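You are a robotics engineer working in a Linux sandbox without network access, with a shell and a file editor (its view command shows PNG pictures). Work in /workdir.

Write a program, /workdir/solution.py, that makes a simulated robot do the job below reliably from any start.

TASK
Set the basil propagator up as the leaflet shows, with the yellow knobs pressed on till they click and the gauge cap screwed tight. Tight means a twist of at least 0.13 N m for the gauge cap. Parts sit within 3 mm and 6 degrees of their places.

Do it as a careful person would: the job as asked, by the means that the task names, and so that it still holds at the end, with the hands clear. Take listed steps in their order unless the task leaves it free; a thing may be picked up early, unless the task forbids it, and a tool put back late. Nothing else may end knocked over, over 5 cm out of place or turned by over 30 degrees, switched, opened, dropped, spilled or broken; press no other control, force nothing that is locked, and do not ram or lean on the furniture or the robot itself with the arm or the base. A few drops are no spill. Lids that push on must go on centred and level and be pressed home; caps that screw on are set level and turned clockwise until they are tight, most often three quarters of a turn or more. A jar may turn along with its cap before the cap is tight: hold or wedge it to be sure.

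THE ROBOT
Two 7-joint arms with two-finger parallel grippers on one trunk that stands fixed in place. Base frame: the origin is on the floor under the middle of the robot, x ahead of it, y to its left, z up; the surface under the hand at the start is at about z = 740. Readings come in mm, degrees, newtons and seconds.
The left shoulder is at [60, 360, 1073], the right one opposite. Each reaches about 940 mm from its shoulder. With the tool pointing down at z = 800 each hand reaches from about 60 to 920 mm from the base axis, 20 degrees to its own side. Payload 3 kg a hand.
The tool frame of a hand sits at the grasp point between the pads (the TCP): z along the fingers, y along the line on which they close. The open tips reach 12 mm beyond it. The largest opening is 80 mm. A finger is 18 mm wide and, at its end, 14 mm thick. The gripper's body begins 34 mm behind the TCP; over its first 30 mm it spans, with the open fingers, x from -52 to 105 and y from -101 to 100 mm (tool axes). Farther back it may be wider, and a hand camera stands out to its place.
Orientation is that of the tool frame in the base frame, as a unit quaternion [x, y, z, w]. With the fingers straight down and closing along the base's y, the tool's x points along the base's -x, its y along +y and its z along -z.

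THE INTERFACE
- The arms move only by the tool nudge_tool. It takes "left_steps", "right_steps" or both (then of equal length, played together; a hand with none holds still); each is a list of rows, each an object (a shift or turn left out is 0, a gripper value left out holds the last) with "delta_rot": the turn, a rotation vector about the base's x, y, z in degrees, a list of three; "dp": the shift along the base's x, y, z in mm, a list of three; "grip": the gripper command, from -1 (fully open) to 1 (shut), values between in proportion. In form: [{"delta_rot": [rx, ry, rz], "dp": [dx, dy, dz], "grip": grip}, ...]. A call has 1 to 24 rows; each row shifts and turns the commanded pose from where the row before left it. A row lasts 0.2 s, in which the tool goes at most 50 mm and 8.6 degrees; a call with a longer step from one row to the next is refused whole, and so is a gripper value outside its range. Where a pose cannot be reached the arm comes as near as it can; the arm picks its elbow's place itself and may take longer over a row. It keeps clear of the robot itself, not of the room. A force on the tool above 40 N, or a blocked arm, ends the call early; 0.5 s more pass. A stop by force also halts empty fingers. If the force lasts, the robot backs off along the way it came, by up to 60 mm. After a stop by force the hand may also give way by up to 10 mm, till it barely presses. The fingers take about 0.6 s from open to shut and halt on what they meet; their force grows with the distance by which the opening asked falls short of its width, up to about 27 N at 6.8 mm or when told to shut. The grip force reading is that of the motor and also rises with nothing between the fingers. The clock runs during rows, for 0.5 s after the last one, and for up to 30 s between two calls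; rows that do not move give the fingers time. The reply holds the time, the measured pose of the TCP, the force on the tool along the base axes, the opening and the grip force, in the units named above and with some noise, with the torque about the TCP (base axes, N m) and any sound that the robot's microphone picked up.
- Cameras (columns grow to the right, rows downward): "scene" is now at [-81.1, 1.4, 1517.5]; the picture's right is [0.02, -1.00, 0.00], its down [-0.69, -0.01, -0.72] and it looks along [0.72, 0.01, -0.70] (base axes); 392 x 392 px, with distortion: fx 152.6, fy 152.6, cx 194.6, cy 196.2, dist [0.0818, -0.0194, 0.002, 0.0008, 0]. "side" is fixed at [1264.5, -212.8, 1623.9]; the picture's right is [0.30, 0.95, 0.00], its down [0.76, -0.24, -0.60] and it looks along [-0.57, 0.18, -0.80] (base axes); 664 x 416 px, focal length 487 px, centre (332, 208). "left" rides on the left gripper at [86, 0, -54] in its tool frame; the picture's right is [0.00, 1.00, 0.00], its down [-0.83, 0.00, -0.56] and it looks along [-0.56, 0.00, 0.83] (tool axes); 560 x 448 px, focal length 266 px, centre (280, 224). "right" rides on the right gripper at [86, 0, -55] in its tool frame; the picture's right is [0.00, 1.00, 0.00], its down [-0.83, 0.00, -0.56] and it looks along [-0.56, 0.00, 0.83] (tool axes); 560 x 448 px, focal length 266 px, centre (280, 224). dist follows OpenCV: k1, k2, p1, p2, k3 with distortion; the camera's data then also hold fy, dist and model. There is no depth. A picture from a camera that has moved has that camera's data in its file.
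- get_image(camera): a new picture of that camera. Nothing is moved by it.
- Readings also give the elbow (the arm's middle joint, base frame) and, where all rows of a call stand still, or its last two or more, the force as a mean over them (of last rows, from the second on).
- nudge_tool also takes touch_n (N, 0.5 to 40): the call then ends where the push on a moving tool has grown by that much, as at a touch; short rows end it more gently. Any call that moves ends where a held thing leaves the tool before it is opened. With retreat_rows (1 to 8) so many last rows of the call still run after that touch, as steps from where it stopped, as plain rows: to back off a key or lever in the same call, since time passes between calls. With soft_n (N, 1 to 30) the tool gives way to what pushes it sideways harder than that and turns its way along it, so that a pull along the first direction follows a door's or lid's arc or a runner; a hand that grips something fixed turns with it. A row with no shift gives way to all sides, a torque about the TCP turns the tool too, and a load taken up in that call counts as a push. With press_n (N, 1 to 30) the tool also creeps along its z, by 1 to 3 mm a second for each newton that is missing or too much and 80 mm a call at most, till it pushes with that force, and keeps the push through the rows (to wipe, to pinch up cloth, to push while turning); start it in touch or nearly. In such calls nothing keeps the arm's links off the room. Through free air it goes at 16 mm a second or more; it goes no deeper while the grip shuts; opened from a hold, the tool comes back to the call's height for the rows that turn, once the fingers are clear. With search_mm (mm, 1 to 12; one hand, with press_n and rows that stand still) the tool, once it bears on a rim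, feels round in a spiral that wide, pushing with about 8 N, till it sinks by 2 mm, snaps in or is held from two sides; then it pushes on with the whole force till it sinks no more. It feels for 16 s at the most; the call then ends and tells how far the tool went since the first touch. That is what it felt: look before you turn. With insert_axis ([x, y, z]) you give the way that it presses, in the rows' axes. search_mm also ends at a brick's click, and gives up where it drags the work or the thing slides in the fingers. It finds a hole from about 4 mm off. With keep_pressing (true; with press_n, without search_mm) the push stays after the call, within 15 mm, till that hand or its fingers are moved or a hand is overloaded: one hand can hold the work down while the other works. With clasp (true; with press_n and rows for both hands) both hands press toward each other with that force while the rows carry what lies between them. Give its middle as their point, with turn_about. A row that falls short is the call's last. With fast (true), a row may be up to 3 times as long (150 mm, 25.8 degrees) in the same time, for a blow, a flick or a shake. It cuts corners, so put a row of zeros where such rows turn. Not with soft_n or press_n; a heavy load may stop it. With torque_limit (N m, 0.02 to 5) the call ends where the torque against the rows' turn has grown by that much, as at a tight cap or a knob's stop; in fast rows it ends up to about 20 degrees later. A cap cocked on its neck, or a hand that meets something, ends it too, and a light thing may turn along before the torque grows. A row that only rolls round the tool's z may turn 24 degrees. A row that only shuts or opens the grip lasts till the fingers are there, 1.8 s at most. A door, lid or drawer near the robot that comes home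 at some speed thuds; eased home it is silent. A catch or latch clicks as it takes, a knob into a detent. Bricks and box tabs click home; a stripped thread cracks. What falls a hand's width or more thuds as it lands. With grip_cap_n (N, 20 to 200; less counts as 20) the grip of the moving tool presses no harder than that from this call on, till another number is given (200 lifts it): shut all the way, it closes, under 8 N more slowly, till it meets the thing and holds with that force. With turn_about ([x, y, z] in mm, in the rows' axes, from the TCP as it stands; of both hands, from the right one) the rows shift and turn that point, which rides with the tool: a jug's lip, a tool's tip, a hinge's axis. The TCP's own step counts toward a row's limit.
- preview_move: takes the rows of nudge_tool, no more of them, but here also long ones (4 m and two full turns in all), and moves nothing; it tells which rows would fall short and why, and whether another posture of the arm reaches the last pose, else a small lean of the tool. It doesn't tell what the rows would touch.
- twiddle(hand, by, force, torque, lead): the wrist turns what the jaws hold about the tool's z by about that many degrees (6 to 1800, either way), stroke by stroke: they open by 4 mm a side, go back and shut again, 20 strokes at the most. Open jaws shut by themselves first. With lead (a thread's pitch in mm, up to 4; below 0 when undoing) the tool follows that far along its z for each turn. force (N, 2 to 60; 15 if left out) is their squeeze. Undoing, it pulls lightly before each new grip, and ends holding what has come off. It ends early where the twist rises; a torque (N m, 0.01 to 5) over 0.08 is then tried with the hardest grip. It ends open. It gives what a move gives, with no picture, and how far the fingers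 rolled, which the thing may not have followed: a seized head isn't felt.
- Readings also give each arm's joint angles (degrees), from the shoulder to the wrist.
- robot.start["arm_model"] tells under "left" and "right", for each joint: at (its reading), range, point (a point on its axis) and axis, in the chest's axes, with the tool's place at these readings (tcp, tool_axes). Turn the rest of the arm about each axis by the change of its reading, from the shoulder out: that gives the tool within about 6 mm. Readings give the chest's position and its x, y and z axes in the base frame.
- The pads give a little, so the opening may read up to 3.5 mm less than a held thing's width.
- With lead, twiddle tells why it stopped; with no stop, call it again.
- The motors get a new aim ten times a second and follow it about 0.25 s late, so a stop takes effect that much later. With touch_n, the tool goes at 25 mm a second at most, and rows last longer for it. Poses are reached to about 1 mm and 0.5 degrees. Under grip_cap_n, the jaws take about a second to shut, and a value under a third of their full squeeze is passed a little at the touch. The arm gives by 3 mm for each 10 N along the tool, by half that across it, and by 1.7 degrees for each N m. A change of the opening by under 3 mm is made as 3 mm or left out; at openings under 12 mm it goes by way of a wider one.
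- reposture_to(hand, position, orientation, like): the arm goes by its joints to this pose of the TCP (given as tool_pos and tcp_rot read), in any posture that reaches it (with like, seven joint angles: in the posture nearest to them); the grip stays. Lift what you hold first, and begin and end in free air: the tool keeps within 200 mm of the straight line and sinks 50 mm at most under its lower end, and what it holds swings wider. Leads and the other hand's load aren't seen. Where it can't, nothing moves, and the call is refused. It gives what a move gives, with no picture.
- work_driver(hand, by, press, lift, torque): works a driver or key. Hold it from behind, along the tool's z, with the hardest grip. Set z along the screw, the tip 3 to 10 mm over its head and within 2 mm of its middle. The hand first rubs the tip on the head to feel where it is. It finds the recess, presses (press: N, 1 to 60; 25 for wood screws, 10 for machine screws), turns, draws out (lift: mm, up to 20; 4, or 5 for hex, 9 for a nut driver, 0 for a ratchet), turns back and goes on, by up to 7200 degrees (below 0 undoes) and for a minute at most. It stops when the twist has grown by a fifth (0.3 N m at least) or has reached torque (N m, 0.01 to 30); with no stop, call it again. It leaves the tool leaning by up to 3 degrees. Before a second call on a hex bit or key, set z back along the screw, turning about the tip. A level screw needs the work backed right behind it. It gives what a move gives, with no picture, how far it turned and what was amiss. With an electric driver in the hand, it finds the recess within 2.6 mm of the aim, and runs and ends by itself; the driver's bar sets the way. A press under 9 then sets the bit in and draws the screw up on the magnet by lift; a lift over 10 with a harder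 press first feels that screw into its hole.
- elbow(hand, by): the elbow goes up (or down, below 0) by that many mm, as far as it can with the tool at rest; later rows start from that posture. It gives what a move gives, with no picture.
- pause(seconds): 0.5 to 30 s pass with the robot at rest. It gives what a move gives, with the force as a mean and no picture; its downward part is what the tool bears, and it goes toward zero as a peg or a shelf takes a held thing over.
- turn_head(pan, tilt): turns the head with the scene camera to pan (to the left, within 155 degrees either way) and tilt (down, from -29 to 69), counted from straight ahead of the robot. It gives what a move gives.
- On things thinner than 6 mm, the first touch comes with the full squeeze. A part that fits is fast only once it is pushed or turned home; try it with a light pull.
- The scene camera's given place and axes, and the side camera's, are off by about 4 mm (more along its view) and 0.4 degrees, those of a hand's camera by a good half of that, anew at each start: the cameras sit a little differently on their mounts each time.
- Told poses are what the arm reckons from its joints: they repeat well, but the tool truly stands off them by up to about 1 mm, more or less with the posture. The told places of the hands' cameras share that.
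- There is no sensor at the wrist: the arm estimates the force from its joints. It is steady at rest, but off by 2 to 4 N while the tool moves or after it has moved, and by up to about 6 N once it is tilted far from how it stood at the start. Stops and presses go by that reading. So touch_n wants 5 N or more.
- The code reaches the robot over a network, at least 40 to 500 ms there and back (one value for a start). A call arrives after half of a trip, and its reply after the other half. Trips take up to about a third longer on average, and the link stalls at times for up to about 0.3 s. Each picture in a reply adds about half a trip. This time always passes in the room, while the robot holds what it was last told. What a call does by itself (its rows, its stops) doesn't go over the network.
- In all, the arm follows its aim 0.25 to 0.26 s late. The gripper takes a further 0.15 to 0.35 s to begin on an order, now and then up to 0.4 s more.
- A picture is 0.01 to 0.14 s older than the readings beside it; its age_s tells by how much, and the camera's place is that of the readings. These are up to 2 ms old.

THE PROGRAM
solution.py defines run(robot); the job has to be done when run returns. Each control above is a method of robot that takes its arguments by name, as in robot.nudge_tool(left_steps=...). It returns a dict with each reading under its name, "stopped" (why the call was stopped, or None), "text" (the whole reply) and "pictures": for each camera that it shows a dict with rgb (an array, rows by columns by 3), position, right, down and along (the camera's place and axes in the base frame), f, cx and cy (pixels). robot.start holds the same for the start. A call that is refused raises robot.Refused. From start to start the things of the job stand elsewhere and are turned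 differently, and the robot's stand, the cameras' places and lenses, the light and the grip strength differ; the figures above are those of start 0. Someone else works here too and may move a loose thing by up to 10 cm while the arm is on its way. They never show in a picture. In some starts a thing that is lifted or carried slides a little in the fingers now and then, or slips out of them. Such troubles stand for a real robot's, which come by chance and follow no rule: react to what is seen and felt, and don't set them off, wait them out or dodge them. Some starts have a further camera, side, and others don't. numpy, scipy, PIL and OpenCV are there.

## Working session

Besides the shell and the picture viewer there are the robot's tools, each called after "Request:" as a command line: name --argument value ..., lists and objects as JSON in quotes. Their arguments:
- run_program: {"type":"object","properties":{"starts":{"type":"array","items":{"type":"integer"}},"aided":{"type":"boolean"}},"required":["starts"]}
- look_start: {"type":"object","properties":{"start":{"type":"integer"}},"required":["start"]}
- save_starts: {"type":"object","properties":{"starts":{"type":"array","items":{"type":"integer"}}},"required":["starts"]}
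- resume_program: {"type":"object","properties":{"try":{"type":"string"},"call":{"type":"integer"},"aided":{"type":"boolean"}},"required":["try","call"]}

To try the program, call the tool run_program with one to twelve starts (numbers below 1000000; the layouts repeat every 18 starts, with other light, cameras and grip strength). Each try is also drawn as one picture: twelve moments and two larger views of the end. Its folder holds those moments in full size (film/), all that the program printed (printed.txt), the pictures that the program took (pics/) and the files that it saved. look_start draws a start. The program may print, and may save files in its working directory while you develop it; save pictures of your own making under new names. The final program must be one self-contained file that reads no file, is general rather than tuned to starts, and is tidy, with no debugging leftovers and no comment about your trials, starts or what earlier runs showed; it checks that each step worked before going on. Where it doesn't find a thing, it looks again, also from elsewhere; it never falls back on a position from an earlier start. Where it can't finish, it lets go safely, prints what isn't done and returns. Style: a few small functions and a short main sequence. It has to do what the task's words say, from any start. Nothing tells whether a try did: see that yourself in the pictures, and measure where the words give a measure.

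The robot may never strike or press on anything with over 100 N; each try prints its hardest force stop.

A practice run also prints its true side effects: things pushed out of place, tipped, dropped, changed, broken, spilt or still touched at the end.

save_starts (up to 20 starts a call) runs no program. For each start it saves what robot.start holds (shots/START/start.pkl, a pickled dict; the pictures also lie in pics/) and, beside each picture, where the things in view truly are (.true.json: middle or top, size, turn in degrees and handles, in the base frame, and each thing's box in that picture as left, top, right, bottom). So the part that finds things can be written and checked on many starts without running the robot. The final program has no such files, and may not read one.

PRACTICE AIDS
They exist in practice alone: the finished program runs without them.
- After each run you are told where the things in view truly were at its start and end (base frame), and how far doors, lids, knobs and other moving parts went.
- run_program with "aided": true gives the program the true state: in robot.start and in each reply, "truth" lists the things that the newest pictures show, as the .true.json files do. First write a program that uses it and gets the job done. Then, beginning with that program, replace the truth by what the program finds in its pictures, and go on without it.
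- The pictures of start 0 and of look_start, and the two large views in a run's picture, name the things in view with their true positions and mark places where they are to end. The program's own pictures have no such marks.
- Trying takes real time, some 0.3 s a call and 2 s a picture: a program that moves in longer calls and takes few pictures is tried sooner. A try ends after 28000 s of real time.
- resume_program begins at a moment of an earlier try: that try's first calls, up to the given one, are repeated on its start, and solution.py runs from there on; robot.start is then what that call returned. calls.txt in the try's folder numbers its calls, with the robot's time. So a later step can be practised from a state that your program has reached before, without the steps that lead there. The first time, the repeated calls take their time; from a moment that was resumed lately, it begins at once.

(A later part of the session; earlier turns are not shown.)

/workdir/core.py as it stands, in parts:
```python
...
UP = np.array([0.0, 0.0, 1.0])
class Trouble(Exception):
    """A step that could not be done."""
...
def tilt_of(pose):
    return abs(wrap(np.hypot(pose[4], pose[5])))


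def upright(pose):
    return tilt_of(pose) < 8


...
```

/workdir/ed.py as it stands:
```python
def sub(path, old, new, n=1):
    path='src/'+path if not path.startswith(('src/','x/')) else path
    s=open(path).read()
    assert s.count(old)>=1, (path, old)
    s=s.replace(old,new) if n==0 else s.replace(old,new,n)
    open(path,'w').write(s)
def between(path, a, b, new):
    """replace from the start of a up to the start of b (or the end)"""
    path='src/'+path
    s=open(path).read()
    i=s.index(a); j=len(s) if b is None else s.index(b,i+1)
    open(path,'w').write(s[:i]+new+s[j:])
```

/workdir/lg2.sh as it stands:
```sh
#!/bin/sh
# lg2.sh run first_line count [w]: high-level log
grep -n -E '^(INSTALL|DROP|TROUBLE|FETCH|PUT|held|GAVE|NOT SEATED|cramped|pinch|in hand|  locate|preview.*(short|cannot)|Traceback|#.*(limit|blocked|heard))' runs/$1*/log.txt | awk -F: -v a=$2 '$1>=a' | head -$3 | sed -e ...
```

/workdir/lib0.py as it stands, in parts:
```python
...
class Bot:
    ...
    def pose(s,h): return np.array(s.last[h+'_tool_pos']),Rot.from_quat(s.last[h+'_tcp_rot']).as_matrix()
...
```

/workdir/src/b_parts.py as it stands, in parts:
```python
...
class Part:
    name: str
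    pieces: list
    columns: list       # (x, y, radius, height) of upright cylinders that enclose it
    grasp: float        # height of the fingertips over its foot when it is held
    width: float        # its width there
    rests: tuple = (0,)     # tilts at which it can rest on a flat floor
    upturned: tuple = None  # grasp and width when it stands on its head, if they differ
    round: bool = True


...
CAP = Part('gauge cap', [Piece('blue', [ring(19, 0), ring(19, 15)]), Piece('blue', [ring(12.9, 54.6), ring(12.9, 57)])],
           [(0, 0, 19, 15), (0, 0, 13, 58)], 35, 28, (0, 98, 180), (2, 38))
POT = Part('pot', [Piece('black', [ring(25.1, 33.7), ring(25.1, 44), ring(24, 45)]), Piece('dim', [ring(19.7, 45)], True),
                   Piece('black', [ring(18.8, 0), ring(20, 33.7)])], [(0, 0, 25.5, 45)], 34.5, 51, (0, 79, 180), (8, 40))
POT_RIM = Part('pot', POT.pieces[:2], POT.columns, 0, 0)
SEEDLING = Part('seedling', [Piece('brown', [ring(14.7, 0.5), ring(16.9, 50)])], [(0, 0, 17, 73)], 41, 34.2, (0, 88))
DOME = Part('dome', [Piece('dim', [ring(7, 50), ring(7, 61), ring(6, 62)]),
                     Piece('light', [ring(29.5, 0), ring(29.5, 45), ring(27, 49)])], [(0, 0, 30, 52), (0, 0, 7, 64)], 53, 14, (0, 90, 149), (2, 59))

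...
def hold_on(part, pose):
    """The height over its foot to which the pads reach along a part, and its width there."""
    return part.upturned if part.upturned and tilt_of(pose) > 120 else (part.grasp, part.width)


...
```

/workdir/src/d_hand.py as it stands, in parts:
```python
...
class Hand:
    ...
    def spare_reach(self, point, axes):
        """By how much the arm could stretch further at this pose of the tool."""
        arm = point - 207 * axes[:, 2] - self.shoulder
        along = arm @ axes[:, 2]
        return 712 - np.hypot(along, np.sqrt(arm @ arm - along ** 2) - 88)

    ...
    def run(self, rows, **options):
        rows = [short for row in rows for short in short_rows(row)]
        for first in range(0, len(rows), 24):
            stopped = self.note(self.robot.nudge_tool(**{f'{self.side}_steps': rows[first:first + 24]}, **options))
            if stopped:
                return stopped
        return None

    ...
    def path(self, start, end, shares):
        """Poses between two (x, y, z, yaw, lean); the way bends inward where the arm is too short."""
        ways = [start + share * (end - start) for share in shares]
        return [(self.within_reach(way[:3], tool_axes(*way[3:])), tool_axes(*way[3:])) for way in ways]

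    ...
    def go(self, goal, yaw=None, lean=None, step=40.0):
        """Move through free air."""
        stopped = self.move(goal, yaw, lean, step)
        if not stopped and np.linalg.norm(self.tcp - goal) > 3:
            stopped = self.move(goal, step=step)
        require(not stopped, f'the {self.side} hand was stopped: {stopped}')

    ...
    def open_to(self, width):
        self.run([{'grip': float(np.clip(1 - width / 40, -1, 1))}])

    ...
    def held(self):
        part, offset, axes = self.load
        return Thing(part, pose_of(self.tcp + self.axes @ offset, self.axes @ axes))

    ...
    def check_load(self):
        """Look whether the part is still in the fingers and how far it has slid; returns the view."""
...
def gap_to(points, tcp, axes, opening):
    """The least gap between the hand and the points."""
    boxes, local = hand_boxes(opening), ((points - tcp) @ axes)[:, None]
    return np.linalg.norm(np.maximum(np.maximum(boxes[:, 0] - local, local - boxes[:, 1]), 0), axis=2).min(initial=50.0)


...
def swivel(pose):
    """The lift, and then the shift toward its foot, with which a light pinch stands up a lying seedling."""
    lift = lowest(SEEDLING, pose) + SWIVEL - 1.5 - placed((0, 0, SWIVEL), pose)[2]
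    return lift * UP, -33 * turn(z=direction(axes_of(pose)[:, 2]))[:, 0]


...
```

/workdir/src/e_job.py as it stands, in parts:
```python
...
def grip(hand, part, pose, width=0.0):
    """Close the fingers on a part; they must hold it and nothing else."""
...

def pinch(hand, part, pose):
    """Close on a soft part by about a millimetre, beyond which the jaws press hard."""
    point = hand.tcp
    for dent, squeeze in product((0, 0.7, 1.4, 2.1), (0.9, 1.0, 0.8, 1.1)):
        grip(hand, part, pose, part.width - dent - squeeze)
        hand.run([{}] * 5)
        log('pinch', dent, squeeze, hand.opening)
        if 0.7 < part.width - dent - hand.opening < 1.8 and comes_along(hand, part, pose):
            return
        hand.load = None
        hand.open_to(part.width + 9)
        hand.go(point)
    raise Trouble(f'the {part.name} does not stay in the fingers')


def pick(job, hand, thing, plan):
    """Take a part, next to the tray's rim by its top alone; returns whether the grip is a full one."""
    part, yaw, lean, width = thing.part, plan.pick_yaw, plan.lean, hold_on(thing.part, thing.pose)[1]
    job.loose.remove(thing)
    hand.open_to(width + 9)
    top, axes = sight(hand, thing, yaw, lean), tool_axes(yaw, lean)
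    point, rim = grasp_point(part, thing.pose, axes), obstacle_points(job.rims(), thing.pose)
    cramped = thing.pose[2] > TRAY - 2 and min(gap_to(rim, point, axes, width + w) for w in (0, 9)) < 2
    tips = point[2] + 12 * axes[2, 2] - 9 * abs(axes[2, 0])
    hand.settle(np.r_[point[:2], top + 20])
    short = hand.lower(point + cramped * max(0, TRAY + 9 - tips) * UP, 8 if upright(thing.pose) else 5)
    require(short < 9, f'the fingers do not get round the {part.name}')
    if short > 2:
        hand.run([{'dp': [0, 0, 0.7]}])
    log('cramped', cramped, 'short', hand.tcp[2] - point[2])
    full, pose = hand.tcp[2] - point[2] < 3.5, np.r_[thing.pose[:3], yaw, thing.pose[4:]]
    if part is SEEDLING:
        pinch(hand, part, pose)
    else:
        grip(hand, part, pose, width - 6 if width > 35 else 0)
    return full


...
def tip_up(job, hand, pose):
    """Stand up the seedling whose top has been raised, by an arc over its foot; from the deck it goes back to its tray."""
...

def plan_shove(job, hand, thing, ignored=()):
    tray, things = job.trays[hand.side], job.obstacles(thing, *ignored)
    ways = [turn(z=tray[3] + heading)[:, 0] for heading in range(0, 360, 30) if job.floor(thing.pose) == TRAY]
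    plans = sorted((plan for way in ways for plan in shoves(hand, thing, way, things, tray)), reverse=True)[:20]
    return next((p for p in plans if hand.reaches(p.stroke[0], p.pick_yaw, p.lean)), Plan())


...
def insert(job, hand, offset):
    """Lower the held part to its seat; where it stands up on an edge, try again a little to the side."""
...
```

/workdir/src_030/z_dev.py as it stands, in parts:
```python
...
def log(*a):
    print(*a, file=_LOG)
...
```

View /workdir/v/m.png

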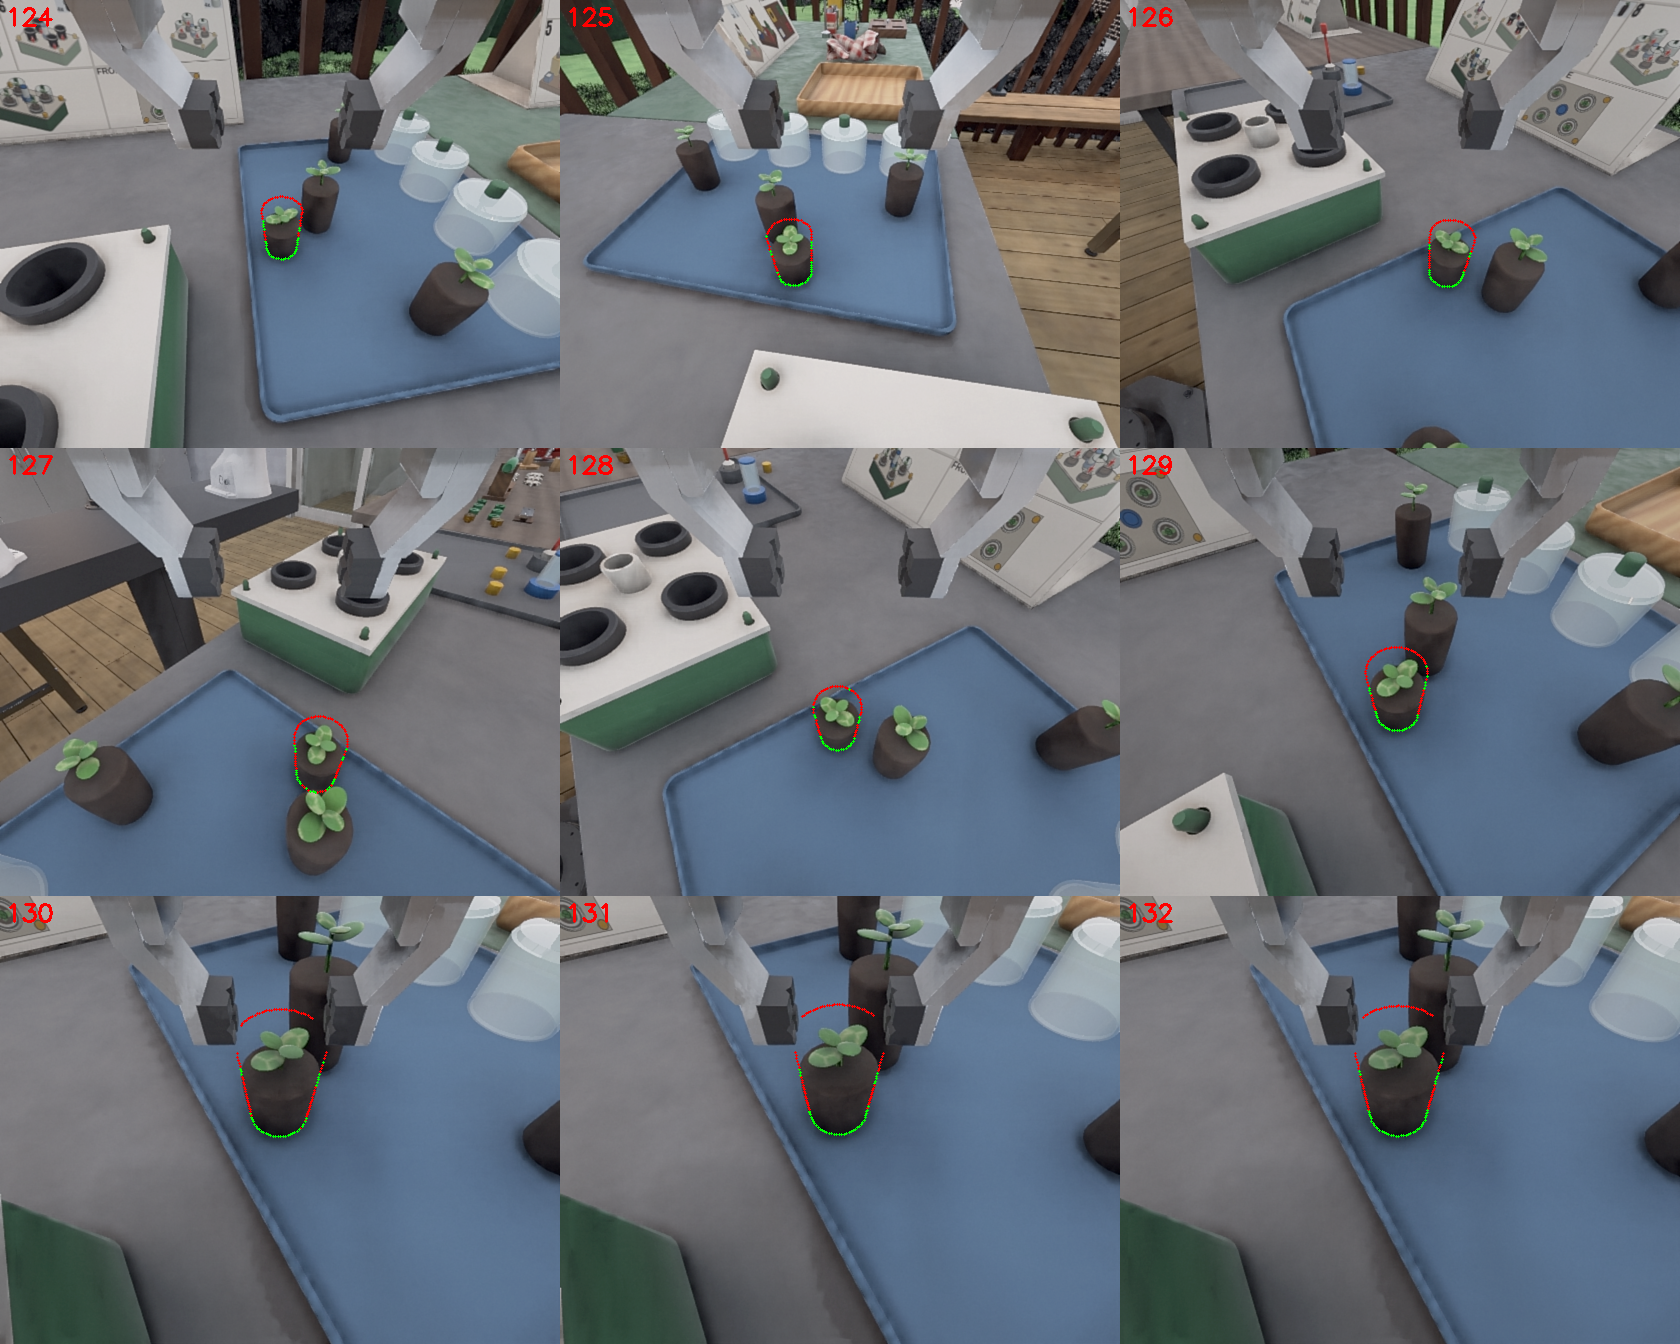

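```bash
cd /workdir; ./lg2.sh 031_start262 1 200 140 | grep -v -E 'in hand|^[0-9]+:(held [0-9]|pinch|cramped)' | head -70; cat x/e12.py
```

```text
117:TROUBLE the deck is not in the fingers 114.9
175:TROUBLE the deck is not in the fingers 174.0
280:INSTALL pot (53, -41, -28)
281:FETCH pot [0. 40.6 35. 15.8] [819.3 -217.3 743.1] job001
326:INSTALL pot (-53, -41, -28)
327:FETCH pot [0. -44.7 -2.5 17.3] [585.2 -216.2 743.] job002
370:INSTALL pot (53, 41, -28)
371:FETCH pot [-6. 13.4 -1. 7.5] [663. -216.7 743.5] job003
414:INSTALL pot (-53, 41, -28)
415:FETCH pot [0. 71.9 31.2 16.3] [741.2 -216.9 743.] job004
556: locate seedling v[69, 70, 71, 72] floor 744.0 [642.1 -199.5 744.4 0. -0.1 0.] 0.87 tilt 0 low 744.8
616: locate seedling v[76, 77, 78, 79] floor 744.0 [747.2 -247.3 744.2 0. -0.1 -0.1] 0.87 tilt 0 low 744.6
662: locate seedling v[83, 84, 85, 86] floor 744.0 [764.8 -264. 744. 0. -0. -0.1] 0.92 tilt 0 low 744.5
704: locate seedling v[90, 91, 92, 93] floor 744.0 [751.8 -209.8 744.1 0. -0. -0.] 0.88 tilt 0 low 744.6
746: locate seedling v[97, 98, 99, 100] floor 744.0 [680.5 -225.9 744.2 0. 0. -0.3] 0.89 tilt 0 low 744.6
792: locate seedling v[104, 105, 106, 107] floor 744.0 [734.5 -190.1 744.3 0. 0.1 0.] 0.87 tilt 0 low 744.8
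867:PUT 36.2 [589.1 -274.1 798.3] -0.79 0.0 [589.1 -274.4 744.]
872:held at [589.4 -273.5 768.2 -0.7 0.2 -0.] 0.22 short 0.55
884: locate seedling v[114, 115, 116, 117] floor 744.0 [588.1 -273.7 744.4 0. 0.1 0.1] 0.92 tilt 0 low 744.9
932:PUT 35.9 [588.6 -274.7 796.6] 19.20 0.0 [589.1 -274.4 744.]
937:held at [588.8 -274.5 768.9 19.8 0.1 -0.1] 0.12 short 0.49
949: locate seedling v[121, 122, 123, 124] floor 744.0 [589.2 -274.6 744.1 0. -0. 0.1] 0.92 tilt 0 low 744.6
996: locate seedling v[128, 129, 130, 131] floor 744.0 [721.5 -250.1 744.3 0. 0.2 -0.] 0.85 tilt 0 low 744.8
1027:PUT 36.0 [589. -273.9 796.1] 19.20 0.0 [589.1 -274.4 744.]
1032:held at [590. -274.5 768.3 19.5 0.1 -0.4] 0.45 short 0.34
1044: locate seedling v[135, 136, 137, 138] floor 744.0 [589.1 -273.4 744.1] 0.92 tilt 0 low 744.6
1070:PUT 35.9 [589. -274.6 796.7] 19.20 0.0 [589.1 -274.4 744.]
1075:held at [588.9 -274. 768.5 19. -0.1 0.2] 0.23 short 0.39
1087: locate seedling v[142, 143, 144, 145] floor 744.0 [588.9 -274.8 744.2 0. 0.1 0.] 0.9 tilt 0 low 744.6
1113:PUT 36.1 [589.5 -274. 797.] 19.20 0.0 [589.1 -274.4 744.]
1118:held at [588.9 -274.9 768. 19.6 -0.1 -0.] 0.10 short -0.16
1130: locate seedling v[149, 150, 151, 152] floor 744.0 [624.4 -291.7 758.6 -0. -63.6 60.4] 0.83 tilt 88 low 743.7
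1131:FETCH seedling [0. 0. 0. -99.] [624.4 -291.7 758.6 -0. -63.6 60.4] job005
1159:PUT 34.0 [811.9 -274.9 797.5] -3.55 0.0 [811.1 -275.2 744.]
1164:held at [810.5 -275.4 768.3 -3.5 -0.1 0.5] 0.47 short 0.48
1176: locate seedling v[156, 157, 158, 159] floor 744.0 [812. -274.5 744.2 0. 0.1 0.] 0.88 tilt 0 low 744.7
1177:FETCH seedling [0. 0. 0. -99.] [624.4 -291.7 758.6 -0. -63.6 60.4] job006
1204:TROUBLE there is no room to put the seedling down 1330.3
1206:PUT 35.7 [589.6 -221.1 796.5] 4.68 0.0 [589.3 -221.4 744.]
1211:held at [589.8 -220.9 769.2 5.2 -0.6 0.1] 0.58 short 0.25
1223: locate seedling v[163, 164, 165, 166] floor 744.0 [588.5 -221.4 744.4 0. -0.1 -0.1] 0.87 tilt 0 low 744.9
1226:FETCH seedling [0. 0. 0. -99.] [624.4 -291.7 758.6 -0. -63.6 60.4] job007
1311:PUT 33.9 [756.6 -221.6 796.8] 1.21 0.0 [756.3 -222. 744.]
1316:held at [756.6 -222.2 768.1 1.3 -0.1 -0.] 0.12 short 0.28
1328: locate seedling v[174, 175, 176, 177] floor 744.0 [756.2 -221.2 744.3 0. 0.2 0.1] 0.86 tilt 0 low 744.8
1330:FETCH seedling [-25. 46.5 0. 2.1] [624.4 -291.7 758.6 -0. -63.6 60.4] job008
1402: locate seedling v[185, 186, 187, 188] floor 744.0 [620.6 -298.5 758. 0. -63.1 60.4] 0.88 tilt 87 low 743.3
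1403:FETCH seedling [0. 0. 0. -99.] [620.6 -298.5 758. 0. -63.1 60.4] job009

# practice harness: drops parts on purpose to exercise the recovery
DROP = {'knob': 0.6, 'float': 0.8, 'gauge cap': 0.8, 'pot': 0.2, 'seedling': 0.6, 'dome': 0.5}
CAP_MIN = 50
_rng = np.random.default_rng()
_armed = [False]
_carry, _install, _fetch = carry, install, fetch
_ready = [False]
def fetch(*a):
    r = _fetch(*a); _ready[0] = True
    return r
def carry(job, hand, point, yaw, lean):
    ready, _ready[0] = _ready[0], False
    if ready and _armed[0]:
        _armed[0] = False
        part = hand.held.part
        up = _rng.uniform(60, 100) if part is not FLOAT else 60
        hand.go(hand.tcp + up * UP)
        share = _rng.choice([0, 0, 0.15, 0.3])
        hand.go(np.r_[(hand.tcp + share * (point - hand.tcp))[:2], hand.tcp[2]], hand.yaw, float(np.clip(hand.lean + _rng.choice([-25, -12, 12]), -28, 18)))
        log('DROP', part.name, hand.held.pose)
        hand.load = None
        hand.open_to(hand.opening + 14)
        hand.run([{}] * 5)
        raise Trouble('dropped on purpose')
    return _carry(job, hand, point, yaw, lean)
def install(job, hand, part, offset):
    _armed[0] = _rng.random() < DROP[part.name]
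    try:
        _install(job, hand, part, offset)
    except Trouble as t:
        log('GAVE UP', part.name, t); print('GAVE UP', part.name, t)
        free_hand(job, hand)
        job.fitted.append((part, offset))
        job.loose = [x for x in job.loose if x.part is not part or job.missing(part)]

_fit_parts = fit_parts
_SIDE = 'left' if _rng.random() < 0.4 else 'right'
def fit_parts(job, hand):
    log('SIDE', _SIDE)
    if hand.side != _SIDE:
        return hand.retire()
    _fit_parts(job, hand)

def _truth(hand, what, name):
    r = hand.robot.get_image(camera=hand.side)
    t = [x for x in r.get('truth', []) if name in x['name'] and 'centre' in x and (name != 'seedling' or 'pot' not in x['name'])]
    if t:
        x = min(t, key=lambda x: np.linalg.norm(np.array(x['centre']) - hand.tcp))
        log('TRUTH', what, x['name'], x['centre'], 'tilt', x.get('tilt'), 'size', x['size'], x.get('foot_top_z'))
    cv2.imwrite(f'rel{_N[0]:03d}{what}.png', r['pictures'][hand.side]['rgb'][..., ::-1])
_put, _let_go, _putting = put_down, let_go, [False]
def put_down(job, hand, *a):
    _putting[0] = hand.held.part is SEEDLING
    if _putting[0]: _truth(hand, 'a_picked', 'seedling')
    try:
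        return _put(job, hand, *a)
    finally:
        _putting[0] = False
def let_go(hand):
    if not _putting[0] or not hand.load:
        return _let_go(hand)
    _truth(hand, 'b_down', 'seedling')
    hand.load = None
    hand.open_to(hand.opening + 11)
    _truth(hand, 'c_open', 'seedling')
    hand.go(np.r_[hand.tcp[:2], max(TRAVEL, hand.tcp[2] + 30)], step=20)
    _truth(hand, 'd_up', 'seedling')
```

```bash
cd /workdir; sed -n 95,120p runs/031_start262/log.txt | cut -c1-200; sed -n 1195,1206p runs/031_start262/log.txt | cut -c1-260; sed -n 1330,1402p runs/031_start262/log.txt | grep -v '  fit' | cut -c1-200
```

```text
#54 91.8 nudge l n18  [616.3, 1.6, 929.1] F [0.0, 1.8, 0.3] Tz 0.05 w 79.9 
  look 13 left tcp [616.3   1.7 929.3] yaw 30 lean 0 w 79.9
#57 98.1 nudge l n22  [616.3, 1.6, 929.9] F [0.2, -0.1, 0.3] Tz 0.17 w 79.9 
  look 14 left tcp [616.3   1.4 929.8] yaw -70 lean 0 w 79.9
  fit tank v[13, 14] -> [614.4   2.2 740.   90.4   0.    0. ] d [-1.6  1.1  0.   0.4  0.   0. ] m 0.94 
#60 100.7 nudge l n1  [616.3, 1.4, 929.8] F [0.2, -0.1, 0.3] Tz 0.18 w 50.0 
#61 104.3 nudge l n15  [657.2, 295.9, 910.0] F [-0.2, -0.3, 0.3] Tz -0.02 w 50.0 
#62 105.7 nudge l n4  [657.0, 295.9, 833.9] F [0.7, 0.3, 1.0] Tz 0.07 w 50.0 
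  look 15 left tcp [657.1 295.7 833.5] yaw 0 lean 0 w 50.0
  fit deck v[15] -> [657.2 296.4 744.2  88.1   0.   -0. ] d [ 0.1  0.2  0.2  0.   0.  -0. ] m 0.95 
#65 109.1 nudge l n7  [657.0, 296.6, 791.5] F [-0.1, 1.0, 1.2] Tz 0.41 w 50.0 
#66 110.9 nudge l n5 {'touch_n': 6} [657.4, 296.3, 766.4] F [-0.5, -0.3, 0.4] Tz 0.18 w 50.0 
#67 112.1 nudge l n1  [657.3, 296.4, 766.3] F [-1.3, -0.4, 1.7] Tz 0.11 w 29.9 
held 29.9 35.1
  look 16 left tcp [657.3 296.4 766.3] yaw 0 lean 0 w 29.9
  fit deck v[16] -> [657.3 296.1 749.6  88.   -0.    0.1] d [ 0.1 -0.5  0.4 -0.1 -0.   0.1] m 0.37 
  fit deck v[16] -> [657.3 296.  743.9  88.1   0.   -0. ] d [ 0.1 -0.5 -0.3 -0.   0.   0. ] m 0.91 
  fit deck v[16] -> [657.3 296.  743.9  88.1   0.   -0. ] d [ 0.1 -0.5  3.7 -0.   0.   0. ] m 0.91 
  fit deck v[16] -> [657.7 296.8 739.9  87.7  -1.9  -0.2] d [ 0.5  0.3  3.7 -0.4 -1.9 -0.1] m 0.29 
  fit deck v[16] -> [657.7 296.2 737.   88.   -0.1   2.4] d [ 0.5 -0.3  4.7 -0.1 -0.1  2.4] m 0.26 
in hand [-0.1 -0.5  0.3] [0. 0.] 0.91
#70 114.9 nudge l n5  [656.8, 296.3, 857.0] F [0.0, 1.0, 0.5] Tz 0.01 w 0.0 stopped in row 4 (left hand): the held thing left the tool; the commanded pose is now the measured one
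TROUBLE the deck is not in the fingers 114.9
#71 115.9 nudge l n1  [657.0, 296.2, 857.4] F [0.1, 1.0, 0.9] Tz 0.02 w 10.9 
#72 117.5 nudge l n5  [656.4, 296.4, 910.0] F [0.3, -0.9, 0.3] Tz -0.17 w 10.9 
#73 119.3 nudge l n6  [573.8, 229.8, 1001.5] F [0.5, 0.6, -0.5] Tz 0.0 w 10.9 
pinch 0 0.9 33.3
#846 1329.1 nudge r n1  [644.5, -194.8, 806.5] F [-0.4, 2.6, -0.1] Tz -0.05 w 33.3 
  look 162 right tcp [ 644.6 -194.5  806.6] yaw 5 lean 0 w 33.3
  fit seedling v[162] -> [ 644.1 -195.2  755.7    6.1   -1.    -3.3] d [-0.1 -0.1 -3.   0.  -0.5 -3.4] m 0.99 
  fit seedling v[162] -> [ 644.2 -195.2  755.5    6.1   -1.1   -3.1] d [ 0.  -0.1  1.8  0.  -0.5 -3.1] m 0.99 
  fit seedling v[162] -> [ 644.3 -195.2  755.4    6.1   -1.1   -2.8] d [ 0.1 -0.1  5.7  0.  -0.5 -2.9] m 0.99 
  fit seedling v[162] -> [ 644.5 -195.3  747.7    6.1   -0.9   -1.8] d [ 0.3 -0.2  2.   0.  -0.4 -1.9] m 0.53 
  fit seedling v[162] -> [ 644.5 -195.3  741.7    6.1   -0.9   -0.4] d [ 0.3 -0.2  0.   0.  -0.3 -0.5] m 0.47 
in hand [-0.1 -0.1 -1.7] [-0.5 -2.9] 0.99
TROUBLE there is no room to put the seedling down 1330.3
preview [ 589.6 -221.1  796.5] 4.682118908429439 0.0 every row is in reach
PUT 35.7 [ 589.6 -221.1  796.5] 4.682118908429439 0.0 [ 589.3 -221.4  744. ]
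FETCH seedling [-25.   46.5   0.    2.1] [ 624.4 -291.7  758.6   -0.   -63.6   60.4] job008
PARAM 44 3
#937 1452.4 nudge r n1  [776.0, -244.6, 910.0] F [0.1, 2.1, 0.6] Tz 0.0 w 43.5 
#938 1454.3 nudge r n6  [641.1, -274.1, 910.3] F [1.2, 1.5, -0.5] Tz -0.13 w 43.5 
  look 178 right tcp [ 640.9 -273.8  910.1] yaw 136 lean 0 w 43.5
#941 1460.3 nudge r n20  [666.3, -250.8, 909.9] F [0.4, -1.0, -2.2] Tz 0.07 w 43.5 
#942 1461.7 nudge r n4  [664.6, -250.4, 823.0] F [-0.7, -0.1, 1.5] Tz 0.13 w 43.5 
  look 179 right tcp [ 664.8 -250.5  823.4] yaw 46 lean -25 w 43.5
#945 1464.4 nudge r n4  [664.7, -251.0, 799.0] F [1.2, -0.2, 0.7] Tz 0.13 w 43.5 
#946 1467.4 nudge r n12 {'touch_n': np.float64(6.125)} [665.3, -251.4, 762.4] F [-0.2, 0.9, -0.1] Tz 0.08 w 43.5 
cramped False short -0.1905577277973407
#947 1468.4 nudge r n1  [665.3, -251.4, 762.5] F [-0.1, 0.8, 0.1] Tz 0.08 w 33.3 
held 33.3 0.0
#948 1470.0 nudge r n5  [665.3, -251.4, 762.4] F [0.0, 1.0, 0.2] Tz 0.08 w 33.3 
pinch 0 0.9 33.3
#949 1472.6 nudge r n10  [664.9, -251.4, 790.7] F [0.8, -0.8, -0.5] Tz -0.09 w 33.3 
  look 180 right tcp [ 664.9 -251.3  790.5] yaw 46 lean -25 w 33.3
#952 1475.1 nudge r n1  [664.9, -251.3, 790.5] F [1.1, -1.0, -0.6] Tz -0.1 w 43.5 
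#953 1476.1 nudge r n2  [665.2, -251.3, 762.6] F [-1.7, -2.1, 0.7] Tz 0.03 w 43.5 
#954 1477.3 nudge r n1  [665.1, -251.2, 762.7] F [-1.5, -2.2, 0.8] Tz 0.03 w 33.3 
held 33.3 0.0
#955 1478.9 nudge r n5  [665.1, -251.2, 762.7] F [-1.5, -2.2, 0.9] Tz 0.02 w 33.3 
pinch 0 1.0 33.3
#956 1481.5 nudge r n10  [665.4, -251.0, 791.2] F [-1.4, -0.4, -1.7] Tz 0.0 w 33.3 
  look 181 right tcp [ 665.4 -251.   791.1] yaw 46 lean -25 w 33.3
#959 1483.8 nudge r n1  [665.4, -251.0, 791.1] F [-1.6, -0.6, -1.8] Tz 0.0 w 43.5 
#960 1484.8 nudge r n2  [664.5, -252.2, 761.9] F [-0.7, 1.0, 0.9] Tz 0.06 w 43.5 
#961 1486.0 nudge r n1  [665.7, -252.1, 762.4] F [-0.7, 0.1, 0.1] Tz 0.05 w 33.3 
held 33.3 0.0
#962 1487.6 nudge r n5  [665.7, -252.1, 762.4] F [-0.6, 0.2, 0.1] Tz 0.04 w 33.3 
pinch 0 0.8 33.3
#963 1490.2 nudge r n10  [665.6, -251.7, 790.8] F [-2.2, -0.6, -3.1] Tz 0.05 w 33.3 
  look 182 right tcp [ 665.6 -251.7  790.7] yaw 46 lean -25 w 33.3
#966 1492.5 nudge r n1  [665.6, -251.7, 790.7] F [-2.0, -0.6, -3.1] Tz 0.04 w 43.5 
#967 1493.5 nudge r n2  [664.6, -251.8, 762.8] F [-1.5, -0.3, -1.3] Tz 0.08 w 43.5 
#968 1494.7 nudge r n1  [664.7, -251.7, 762.9] F [-1.0, -0.2, -1.7] Tz 0.06 w 33.3 
held 33.3 0.0
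#969 1496.3 nudge r n5  [664.6, -251.7, 762.9] F [-1.3, 0.0, -1.9] Tz 0.06 w 33.3 
pinch 0 1.1 33.3
#970 1498.9 nudge r n10  [665.0, -251.7, 791.3] F [0.1, -1.0, 0.4] Tz -0.13 w 33.3 
  look 183 right tcp [ 665.  -251.6  791.2] yaw 46 lean -25 w 33.3
#973 1501.5 nudge r n1  [665.0, -251.6, 791.2] F [0.1, -1.1, 0.4] Tz -0.13 w 43.5 
#974 1502.5 nudge r n2  [665.0, -251.6, 762.8] F [-1.3, 0.0, 1.5] Tz 0.08 w 43.5 
#975 1503.7 nudge r n1  [665.0, -251.6, 762.8] F [-1.3, -0.5, 1.6] Tz 0.08 w 32.6 
held 32.6 0.9
#976 1505.2 nudge r n5  [665.0, -251.6, 762.8] F [-1.2, -0.4, 1.8] Tz 0.08 w 32.6 
pinch 0.7 0.9 32.6
#977 1507.8 nudge r n10  [665.2, -251.2, 790.9] F [-1.4, -0.5, 0.7] Tz 0.01 w 32.6 
  look 184 right tcp [ 665.1 -251.2  790.8] yaw 46 lean -25 w 32.6
TRUTH a_raised basil seedling [650.0, -267.0, 778.0] tilt 48 size [34.0, 34.0, 73.0] [735.0, 820.0]
#981 1511.9 nudge r n10  [642.3, -275.3, 792.6] F [0.9, 0.7, -1.3] Tz 0.09 w 32.6 
TRUTH b_arced basil seedling [628.0, -290.0, 779.0] tilt 44 size [34.0, 34.0, 73.0] [736.0, 822.0]
#983 1513.2 nudge r n1  [642.3, -275.2, 792.6] F [0.9, 0.6, -1.3] Tz 0.09 w 43.5 
#984 1515.8 nudge r n10  [641.7, -275.8, 909.6] F [-0.6, -1.3, -1.9] Tz 0.06 w 43.5 
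TRUTH d_up basil seedling [644.0, -273.0, 761.0] tilt 87 size [34.0, 34.0, 73.0] [735.0, 787.0]
#986 1519.5 nudge r n15  [605.9, -274.9, 910.0] F [1.9, -0.4, 0.3] Tz -0.17 w 43.5 
  look 185 right tcp [ 606.  -274.9  909.9] yaw -12 lean 10 w 43.5
#989 1524.7 nudge r n16  [631.4, -252.6, 909.7] F [-1.1, -1.0, 0.3] Tz -0.04 w 43.5 
  look 186 right tcp [ 631.4 -252.8  909.7] yaw -82 lean 10 w 43.5
#992 1531.4 nudge r n24  [619.7, -302.3, 909.4] F [1.3, 1.4, 1.1] Tz -0.13 w 43.5 
#993 1533.2 nudge r n6  [619.1, -307.7, 910.0] F [-0.1, 1.4, 0.4] Tz -0.2 w 43.5 
  look 187 right tcp [ 619.1 -307.7  910. ] yaw 58 lean 10 w 43.5
#996 1538.1 nudge r n15  [653.4, -305.8, 909.3] F [-1.0, 1.5, 1.3] Tz -0.04 w 43.5 
  look 188 right tcp [ 653.4 -305.9  909.4] yaw 128 lean 10 w 43.5
  locate seedling v[185, 186, 187, 188] floor 744.0 [ 620.6 -298.5  758.     0.   -63.1   60.4] 0.88 tilt 87 low 743.3
```

```bash
cd /workdir; cp -r src src_031; diff -r src_030 src | cut -c1-210; cat ed.py
```

```text
diff -r src_030/b_parts.py src/b_parts.py
56c56
<             [(0, 0, 14.5, 28)], 8, 30, round=False)
---
>             [(0, 0, 14.5, 28)], 10, 30, round=False)
91,93c91
<     if part.upturned and tilt_of(pose) > 120:
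<         return part.upturned
<     return part.grasp - 8 * (part is SEEDLING and not upright(pose)), part.width
---
>     return part.upturned if part.upturned and tilt_of(pose) > 120 else (part.grasp, part.width)
diff -r src_030/d_hand.py src/d_hand.py
5a6
> SWIVEL = 47.0       # height on a seedling about which it swivels in a light pinch
227a229,234
> def gap_to(points, tcp, axes, opening):
>     """The least gap between the hand and the points."""
>     boxes, local = hand_boxes(opening), ((points - tcp) @ axes)[:, None]
>     return np.linalg.norm(np.maximum(np.maximum(boxes[:, 0] - local, local - boxes[:, 1]), 0), axis=2).min(initial=50.0)
> 
> 
230,232c237
<     boxes = hand_boxes(opening)
<     local = ((points - tcp) @ axes)[:, None]
<     gaps = np.linalg.norm(np.maximum(np.maximum(boxes[:, 0] - local, local - boxes[:, 1]), 0), axis=2)
---
>     body = hand_boxes(opening)[3:]
234,235c239,240
<     return min(gaps.min(initial=50.0), *(tcp @ normal + (boxes[3:] * (normal @ axes)).min(1).sum(1).min() - level
<                                          for normal, level in walls))
---
>     return min(gap_to(points, tcp, axes, opening),
>                *(tcp @ normal + (body * (normal @ axes)).min(1).sum(1).min() - level for normal, level in walls))
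262,263c267,268
<     The tray's rim only makes a grip shallow, which will do unless a thin part lies on its side. A knob that
<     does so can also be taken by its ends."""
---
>     Low rims only make a grip shallow, which will do unless a thin part lies on its side. A knob that does so
>     can also be taken by its ends or askew."""
265c270,271
<     hard, soft = (obstacle_points([t for t in things if (t.part is TRAY_RIM) == rim], pose, 130 + 4 * abs(lean)) for rim in (False, True))
---
>     rims = [t for t in things if t.part is TRAY_RIM or t.part is POT and t.pose[2] > TRAY + 16 and pose[2] > RIM and not upright(pose)]
>     hard, soft = (obstacle_points(group, pose, 130 + 4 * abs(lean)) for group in ([t for t in things if t not in rims], rims))
268c274
<     ways = [(yaw, 4) for yaw in yaws]
---
>     ways = [(yaw, 0) for yaw in yaws]
270,271c276,277
<         turns = [(0, 4 * (opening > 30)), (180, 4 * (opening > 30))] + [(90, 4), (-90, 4)] * (part is KNOB)
<         ways = [(hand.unwound(direction(axes_of(pose)[:, 2]) + by, pose), allowance) for by, allowance in turns]
---
>         turns = product((0, 90, 180, 270), (0, -30, 30)) if part is KNOB else [(0, 0), (180, 0)]
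>         ways = [(hand.unwound(direction(axes_of(pose)[:, 2]) + by + skew, pose), skew) for by, skew in turns]
273c279
<     for yaw, allowance in ways:
---
>     for yaw, skew in ways:
277,279c283,285
<             gap = clearance(tcp, axes, opening, hard, floor)
<             room = min(gap, allowance + clearance(tcp, axes, opening, soft, floor))
<             options.append((min(room, 7) + 0.15 * min(room, 14) - abs(yaw - hand.heading(pose)) / 60, gap, yaw))
---
>             gap, thin = clearance(tcp, axes, opening, hard, floor), opening < 30 and 45 < tilt_of(pose) < 135
>             room = min(gap, gap_to(soft, tcp, axes, opening) + 4 * (not thin or abs(axes_of(pose)[:, 2] @ axes[:, 1]) > 0.7))
>             options.append((min(room, 7) + 0.15 * min(room, 14) - abs(yaw - hand.heading(pose)) / 60 - abs(skew) / 5, gap, yaw))
307a314,331
> def swivel(pose):
>     """The lift, and then the shift toward its foot, with which a light pinch stands up a lying seedling."""
>     lift = lowest(SEEDLING, pose) + SWIVEL - 1.5 - placed((0, 0, SWIVEL), pose)[2]
>     return lift * UP, -33 * turn(z=direction(axes_of(pose)[:, 2]))[:, 0]
> 
> 
> def awkwardness(part, pose, axes, lean):
>     """How far the hand would fall short of turning a fallen part upright; None where it cannot grip it this way."""
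>     top = axes_of(pose)[:, 2] @ axes
>     if top[2] > 0.05 and tilt_of(pose) < 120:
>         return None
>     if abs(top[1]) > 0.7:
>         return 3 + abs(lean) / 10
>     righted = direction((-top[2], -top[0]))     # the lean at which the part would be upright
>     short = max(-64 - righted, righted - 30, 0)
>     return short / 10 + 2 * (short > tipping_angle(part) / 2)
> 
> 
309c333
<     """The ways to take a fallen part, the better the farther the hand can then turn it toward upright."""
---
>     """The ways to take a fallen part, the better the nearer to upright the hand can then bring it."""
314,318c338,342
<             top = axes_of(pose)[:, 2] @ axes
<             righted = direction((-top[2], -top[0]))     # the lean at which the part would be upright
<             penalty = 3 + abs(lean) / 10 if abs(top[1]) > 0.7 else max(-60 - righted, righted - 30, 0) / 10
<             over_it = top[2] > 0.05 and tilt_of(pose) < 120
<             if gap > 1 and not over_it and wrist_fits(hand, grasp_point(part, pose, axes), axes, points):
---
>             tcp, penalty = grasp_point(part, pose, axes), awkwardness(part, pose, axes, lean)
>             if part is SEEDLING and gap > 1:
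>                 end, penalty = tcp + sum(swivel(pose)), abs(lean) / 10
>                 gap = min(gap, gap_to(points, end, axes, part.width + 9), hand.spare_reach(end, axes))
>             if gap > 1 and penalty is not None and wrist_fits(hand, tcp, axes, points):
331c355
<     ahead = (points - centre)[np.abs((points - centre) @ across) < 0.6 * ((body - centre) @ across).max()] @ way
---
>     ahead = (points - centre)[np.abs((points - centre) @ across) < ((body - centre) @ across).max() - 4] @ way
340c364
<         back = next((back for back in range(20, 90, 3) if clearance(point - back * way, axes, 0, body, 0) > 5), None)
---
>         back = next((back for back in range(20, 90, 3) if gap_to(body, point - back * way, axes, 0) > 5), None)
354c378
<     for lean in (lean for lean in hand.lean + np.arange(-120, 121, 4) if -66 < lean < 35):
---
>     for lean in (lean for lean in hand.lean + np.arange(-120, 121, 3) if -66 < lean < 35):
356c380
<         if tilt > steady and abs(tilt - part.rests[1]) > 20:
---
>         if tilt > steady and abs(tilt - part.rests[1]) > (30 if part is KNOB else 20):
diff -r src_030/e_job.py src/e_job.py
161a162,172
> def comes_along(hand, part, pose):
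>     """Try the hold with a small lift. A part that lies is only raised by its top."""
>     if upright(pose):
>         hand.go(hand.tcp + 10 * UP)
>         hand.check_load()
>         return hand.held.pose[2] > pose[2] + 5
>     hand.load = None
>     hand.go(hand.tcp + swivel(pose)[0], step=5)
>     return fit([hand.look()], part, pose, [5, 5, 0.5, 0, 2, 2])[1] < 0.45
> 
> 
163c174
<     """Close on a soft part by about a millimetre, beyond which the jaws press hard; try the hold with a small lift."""
---
>     """Close on a soft part by about a millimetre, beyond which the jaws press hard."""
169,173c180,181
<         if 0.7 < part.width - dent - hand.opening < 1.8:
<             hand.go(point + 10 * UP)
<             hand.check_load()
<             if hand.held.pose[2] > pose[2] + 5:
<                 return
---
>         if 0.7 < part.width - dent - hand.opening < 1.8 and comes_along(hand, part, pose):
>             return
187c195
<     cramped = thing.pose[2] > TRAY - 2 and min(clearance(point, axes, width + w, rim, 0) for w in (0, 9)) < 2
---
>     cramped = thing.pose[2] > TRAY - 2 and min(gap_to(rim, point, axes, width + w) for w in (0, 9)) < 2
232c240
<     return any(clearance(*pose, points, 0) < margin for pose in poses)
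---
>     return any(gap_to(points, *pose) < margin for pose in poses)
256a265,276
> def tip_up(job, hand, pose):
>     """Stand up the seedling whose top has been raised, by an arc over its foot; from the deck it goes back to its tray."""
>     lift, shift = swivel(pose)
>     hand.run(hand.rows([(hand.tcp + share * shift + 3 * np.sin(2.8 * share) * UP, hand.axes) for share in np.linspace(0.1, 1, 10)]))
>     foot = placed((0, 0, SWIVEL), pose) + lift + shift - (SWIVEL - 1.5) * UP
>     if job.floor(foot) > TRAY:
>         hand.hold(SEEDLING, pose_at(*foot))
>         return put_down(job, hand)
>     let_go(hand)
>     return examine(job, hand, SEEDLING, foot) or search(job, hand, SEEDLING)
> 
> 
333a354,355
>         elif thing.part is SEEDLING and not upright(thing.pose):
>             tip_up(job, hand, thing.pose)
def sub(path, old, new, n=1):
    path='src/'+path if not path.startswith(('src/','x/')) else path
    s=open(path).read()
    assert s.count(old)>=1, (path, old)
    s=s.replace(old,new) if n==0 else s.replace(old,new,n)
    open(path,'w').write(s)
def between(path, a, b, new):
    """replace from the start of a up to the start of b (or the end)"""
    path='src/'+path
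    s=open(path).read()
    i=s.index(a); j=len(s) if b is None else s.index(b,i+1)
    open(path,'w').write(s[:i]+new+s[j:])
```

```bash
cd /workdir; cat > /tmp/p1.py <<'EOF'
import sys; sys.path.insert(0,'/workdir')
from ed import *
sub('b_parts.py',"    upturned: tuple = None  # grasp and width when it stands on its head, if they differ\n","    fallen: tuple = (360, 0, 0)     # the tilt from which another grasp and width hold, and those\n")
sub('b_parts.py',"(0, 98, 180), (2, 38))","(0, 98, 180), (120, 2, 38))")
sub('b_parts.py',"(0, 79, 180), (8, 40))","(0, 79, 180), (120, 8, 40))")
sub('b_parts.py',"(0, 90, 149), (2, 59))","(0, 90, 149), (120, 2, 59))")
sub('b_parts.py',"41, 34.2, (0, 88))","41, 34.2, (0, 88), (45, 12, 32.5))")
sub('b_parts.py',"    return part.upturned if part.upturned and tilt_of(pose) > 120 else (part.grasp, part.width)","    return part.fallen[1:] if tilt_of(pose) > part.fallen[0] else (part.grasp, part.width)")
sub('d_hand.py',"SWIVEL = 47.0       # height on a seedling about which it swivels in a light pinch\n","")
between('d_hand.py',"def swivel(pose):","def awkwardness","")
sub('d_hand.py',"""            if part is SEEDLING and gap > 1:
                end, penalty = tcp + sum(swivel(pose)), abs(lean) / 10
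                gap = min(gap, gap_to(points, end, axes, part.width + 9), hand.spare_reach(end, axes))
""","")
between('e_job.py',"def comes_along","def pick(",'''def pinch(hand, part, pose):
    """Close on a soft part by about a millimetre, beyond which the jaws press hard; try the hold with a small lift."""
    point, width = hand.tcp, hold_on(part, pose)[1]
    for dent, squeeze in product((0, 0.7, 1.4), (0.9, 1.0, 0.8, 1.1)):
        grip(hand, part, pose, width - dent - squeeze)
        hand.run([{}] * 5)
        log('pinch', dent, squeeze, hand.opening)
        if 0.7 < width - dent - hand.opening < 1.8:
            hand.go(point + 10 * UP)
            hand.check_load()
            if hand.held.pose[2] > pose[2] + 5:
                return
        hand.load = None
        hand.open_to(width + 9)
        hand.go(point)
    raise Trouble(f'the {part.name} does not stay in the fingers')


''')
between('e_job.py',"def tip_up","def plan_shove","")
sub('e_job.py',"""        elif thing.part is SEEDLING and not upright(thing.pose):
            tip_up(job, hand, thing.pose)
""","")
EOF
python3 /tmp/p1.py; grep -n upturned src/*.py tq*.py; grep -n -E 'PARAM|FETCH|TROUBLE|PUT' runs/031_start265/log.txt | sed 's/  */ /g' | cut -c1-140 | tail -32; grep -n 'force' runs/031_start265/log.txt | grep stopped | cut -c1-250
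```

```text
1388:PUT 33.1 [ 839.2 -337. 796.9] -8.329177150438543 0.0 [ 839.1 -337.3 744. ]
1431:PUT 33.1 [ 839.3 -337.2 796.8] 11.670822849561457 0.0 [ 839.1 -337.3 744. ]
1476:PUT 33.7 [ 729.9 -323.6 796.6] -66.91077066800618 0.0 [ 729.9 -323.9 744. ]
1519:PUT 33.7 [ 730.3 -323.4 796.7] 33.08922933199383 0.0 [ 729.9 -323.9 744. ]
1563:PUT 33.7 [ 730.3 -324.3 797.4] -66.91077066800618 0.0 [ 729.9 -323.9 744. ]
1606:PUT 33.7 [ 730. -324.1 797.4] -66.91077066800618 0.0 [ 729.9 -323.9 744. ]
1649:PUT 33.6 [ 730.4 -323.5 796.7] 33.08922933199383 0.0 [ 729.9 -323.9 744. ]
1667:FETCH seedling [ 0. 0. 0. -99.] [ 740.7 -340.7 758.2 0. 72.9 46.5] job008
1668:PARAM 41 0
1685:PUT 34.7 [ 664.2 -370.2 809.4] -10.960853107806452 0.0 [ 663.8 -370.1 744. ]
1703:FETCH seedling [ 0. 0. 0. -99.] [ 740.7 -340.7 758.2 0. 72.9 46.5] job009
1704:PARAM 41 3
1720:TROUBLE there is no room to put the dome down 2133.2
1722:PUT 34.1 [ 717.3 -430.2 808.9] -16.088484336283834 0.0 [ 716.8 -430.1 744. ]
1742:FETCH seedling [ 0. 0. 0. -99.] [ 740.7 -340.7 758.2 0. 72.9 46.5] job010
1743:PARAM 41 3
1773:TROUBLE there is no room to put the seedling down 2200.6
1775:PUT 33.4 [ 839.1 -337.4 796.7] 11.670822849561457 0.0 [ 839.1 -337.3 744. ]
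1795:FETCH seedling [ 0. 0. 0. -99.] [ 740.7 -340.7 758.2 0. 72.9 46.5] job011
1796:PARAM 41 3
1813:TROUBLE there is no room to put the dome down 2254.2
1815:PUT 34.0 [ 716.6 -430.1 809.7] 3.911515663716165 0.0 [ 716.8 -430.1 744. ]
1835:FETCH seedling [ 0. 0. 0. -99.] [ 740.7 -340.7 758.2 0. 72.9 46.5] job012
1836:PARAM 41 3
1895:TROUBLE there is no room to put the seedling down 2335.8
1897:PUT 33.3 [ 839.2 -337.6 796. ] -8.329177150438543 0.0 [ 839.1 -337.3 744. ]
1917:FETCH seedling [ 0. 0. 0. -99.] [ 740.7 -340.7 758.2 0. 72.9 46.5] job013
1918:PARAM 41 0
1935:TROUBLE there is no room to put the dome down 2388.6
1937:PUT 34.0 [ 717. -430. 808.6] 3.911515663716165 0.0 [ 716.8 -430.1 744. ]
1957:FETCH seedling [ 0. 0. 0. -99.] [ 740.7 -340.7 758.2 0. 72.9 46.5] job014
1958:PARAM 44 3
296:#184 290.2 nudge r n1  [666.7, -107.6, 820.1] F [-1.2, 0.3, 0.7] Tz -0.06 w 58.7 stopped in row 1 (right hand): the force on the tool passed its limit at 40 N (the readings are from after the stop); the commanded pose is now the measured one
1347:#1018 1640.6 nudge r n10 {'touch_n': 6} [838.9, -338.2, 809.2] F [-0.4, 0.3, -0.2] Tz 0.09 w 33.4 stopped in row 8 (right hand): the force on the tool changed by as much as was asked; the commanded pose now lies on the row's line, as far along a
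1610:#1233 1980.3 nudge r n11 {'touch_n': 6} [730.8, -324.6, 808.9] F [-0.4, 0.0, 0.3] Tz 0.0 w 33.4 stopped in row 8 (right hand): the force on the tool changed by as much as was asked; the commanded pose now lies on the row's line, as far along as 
```

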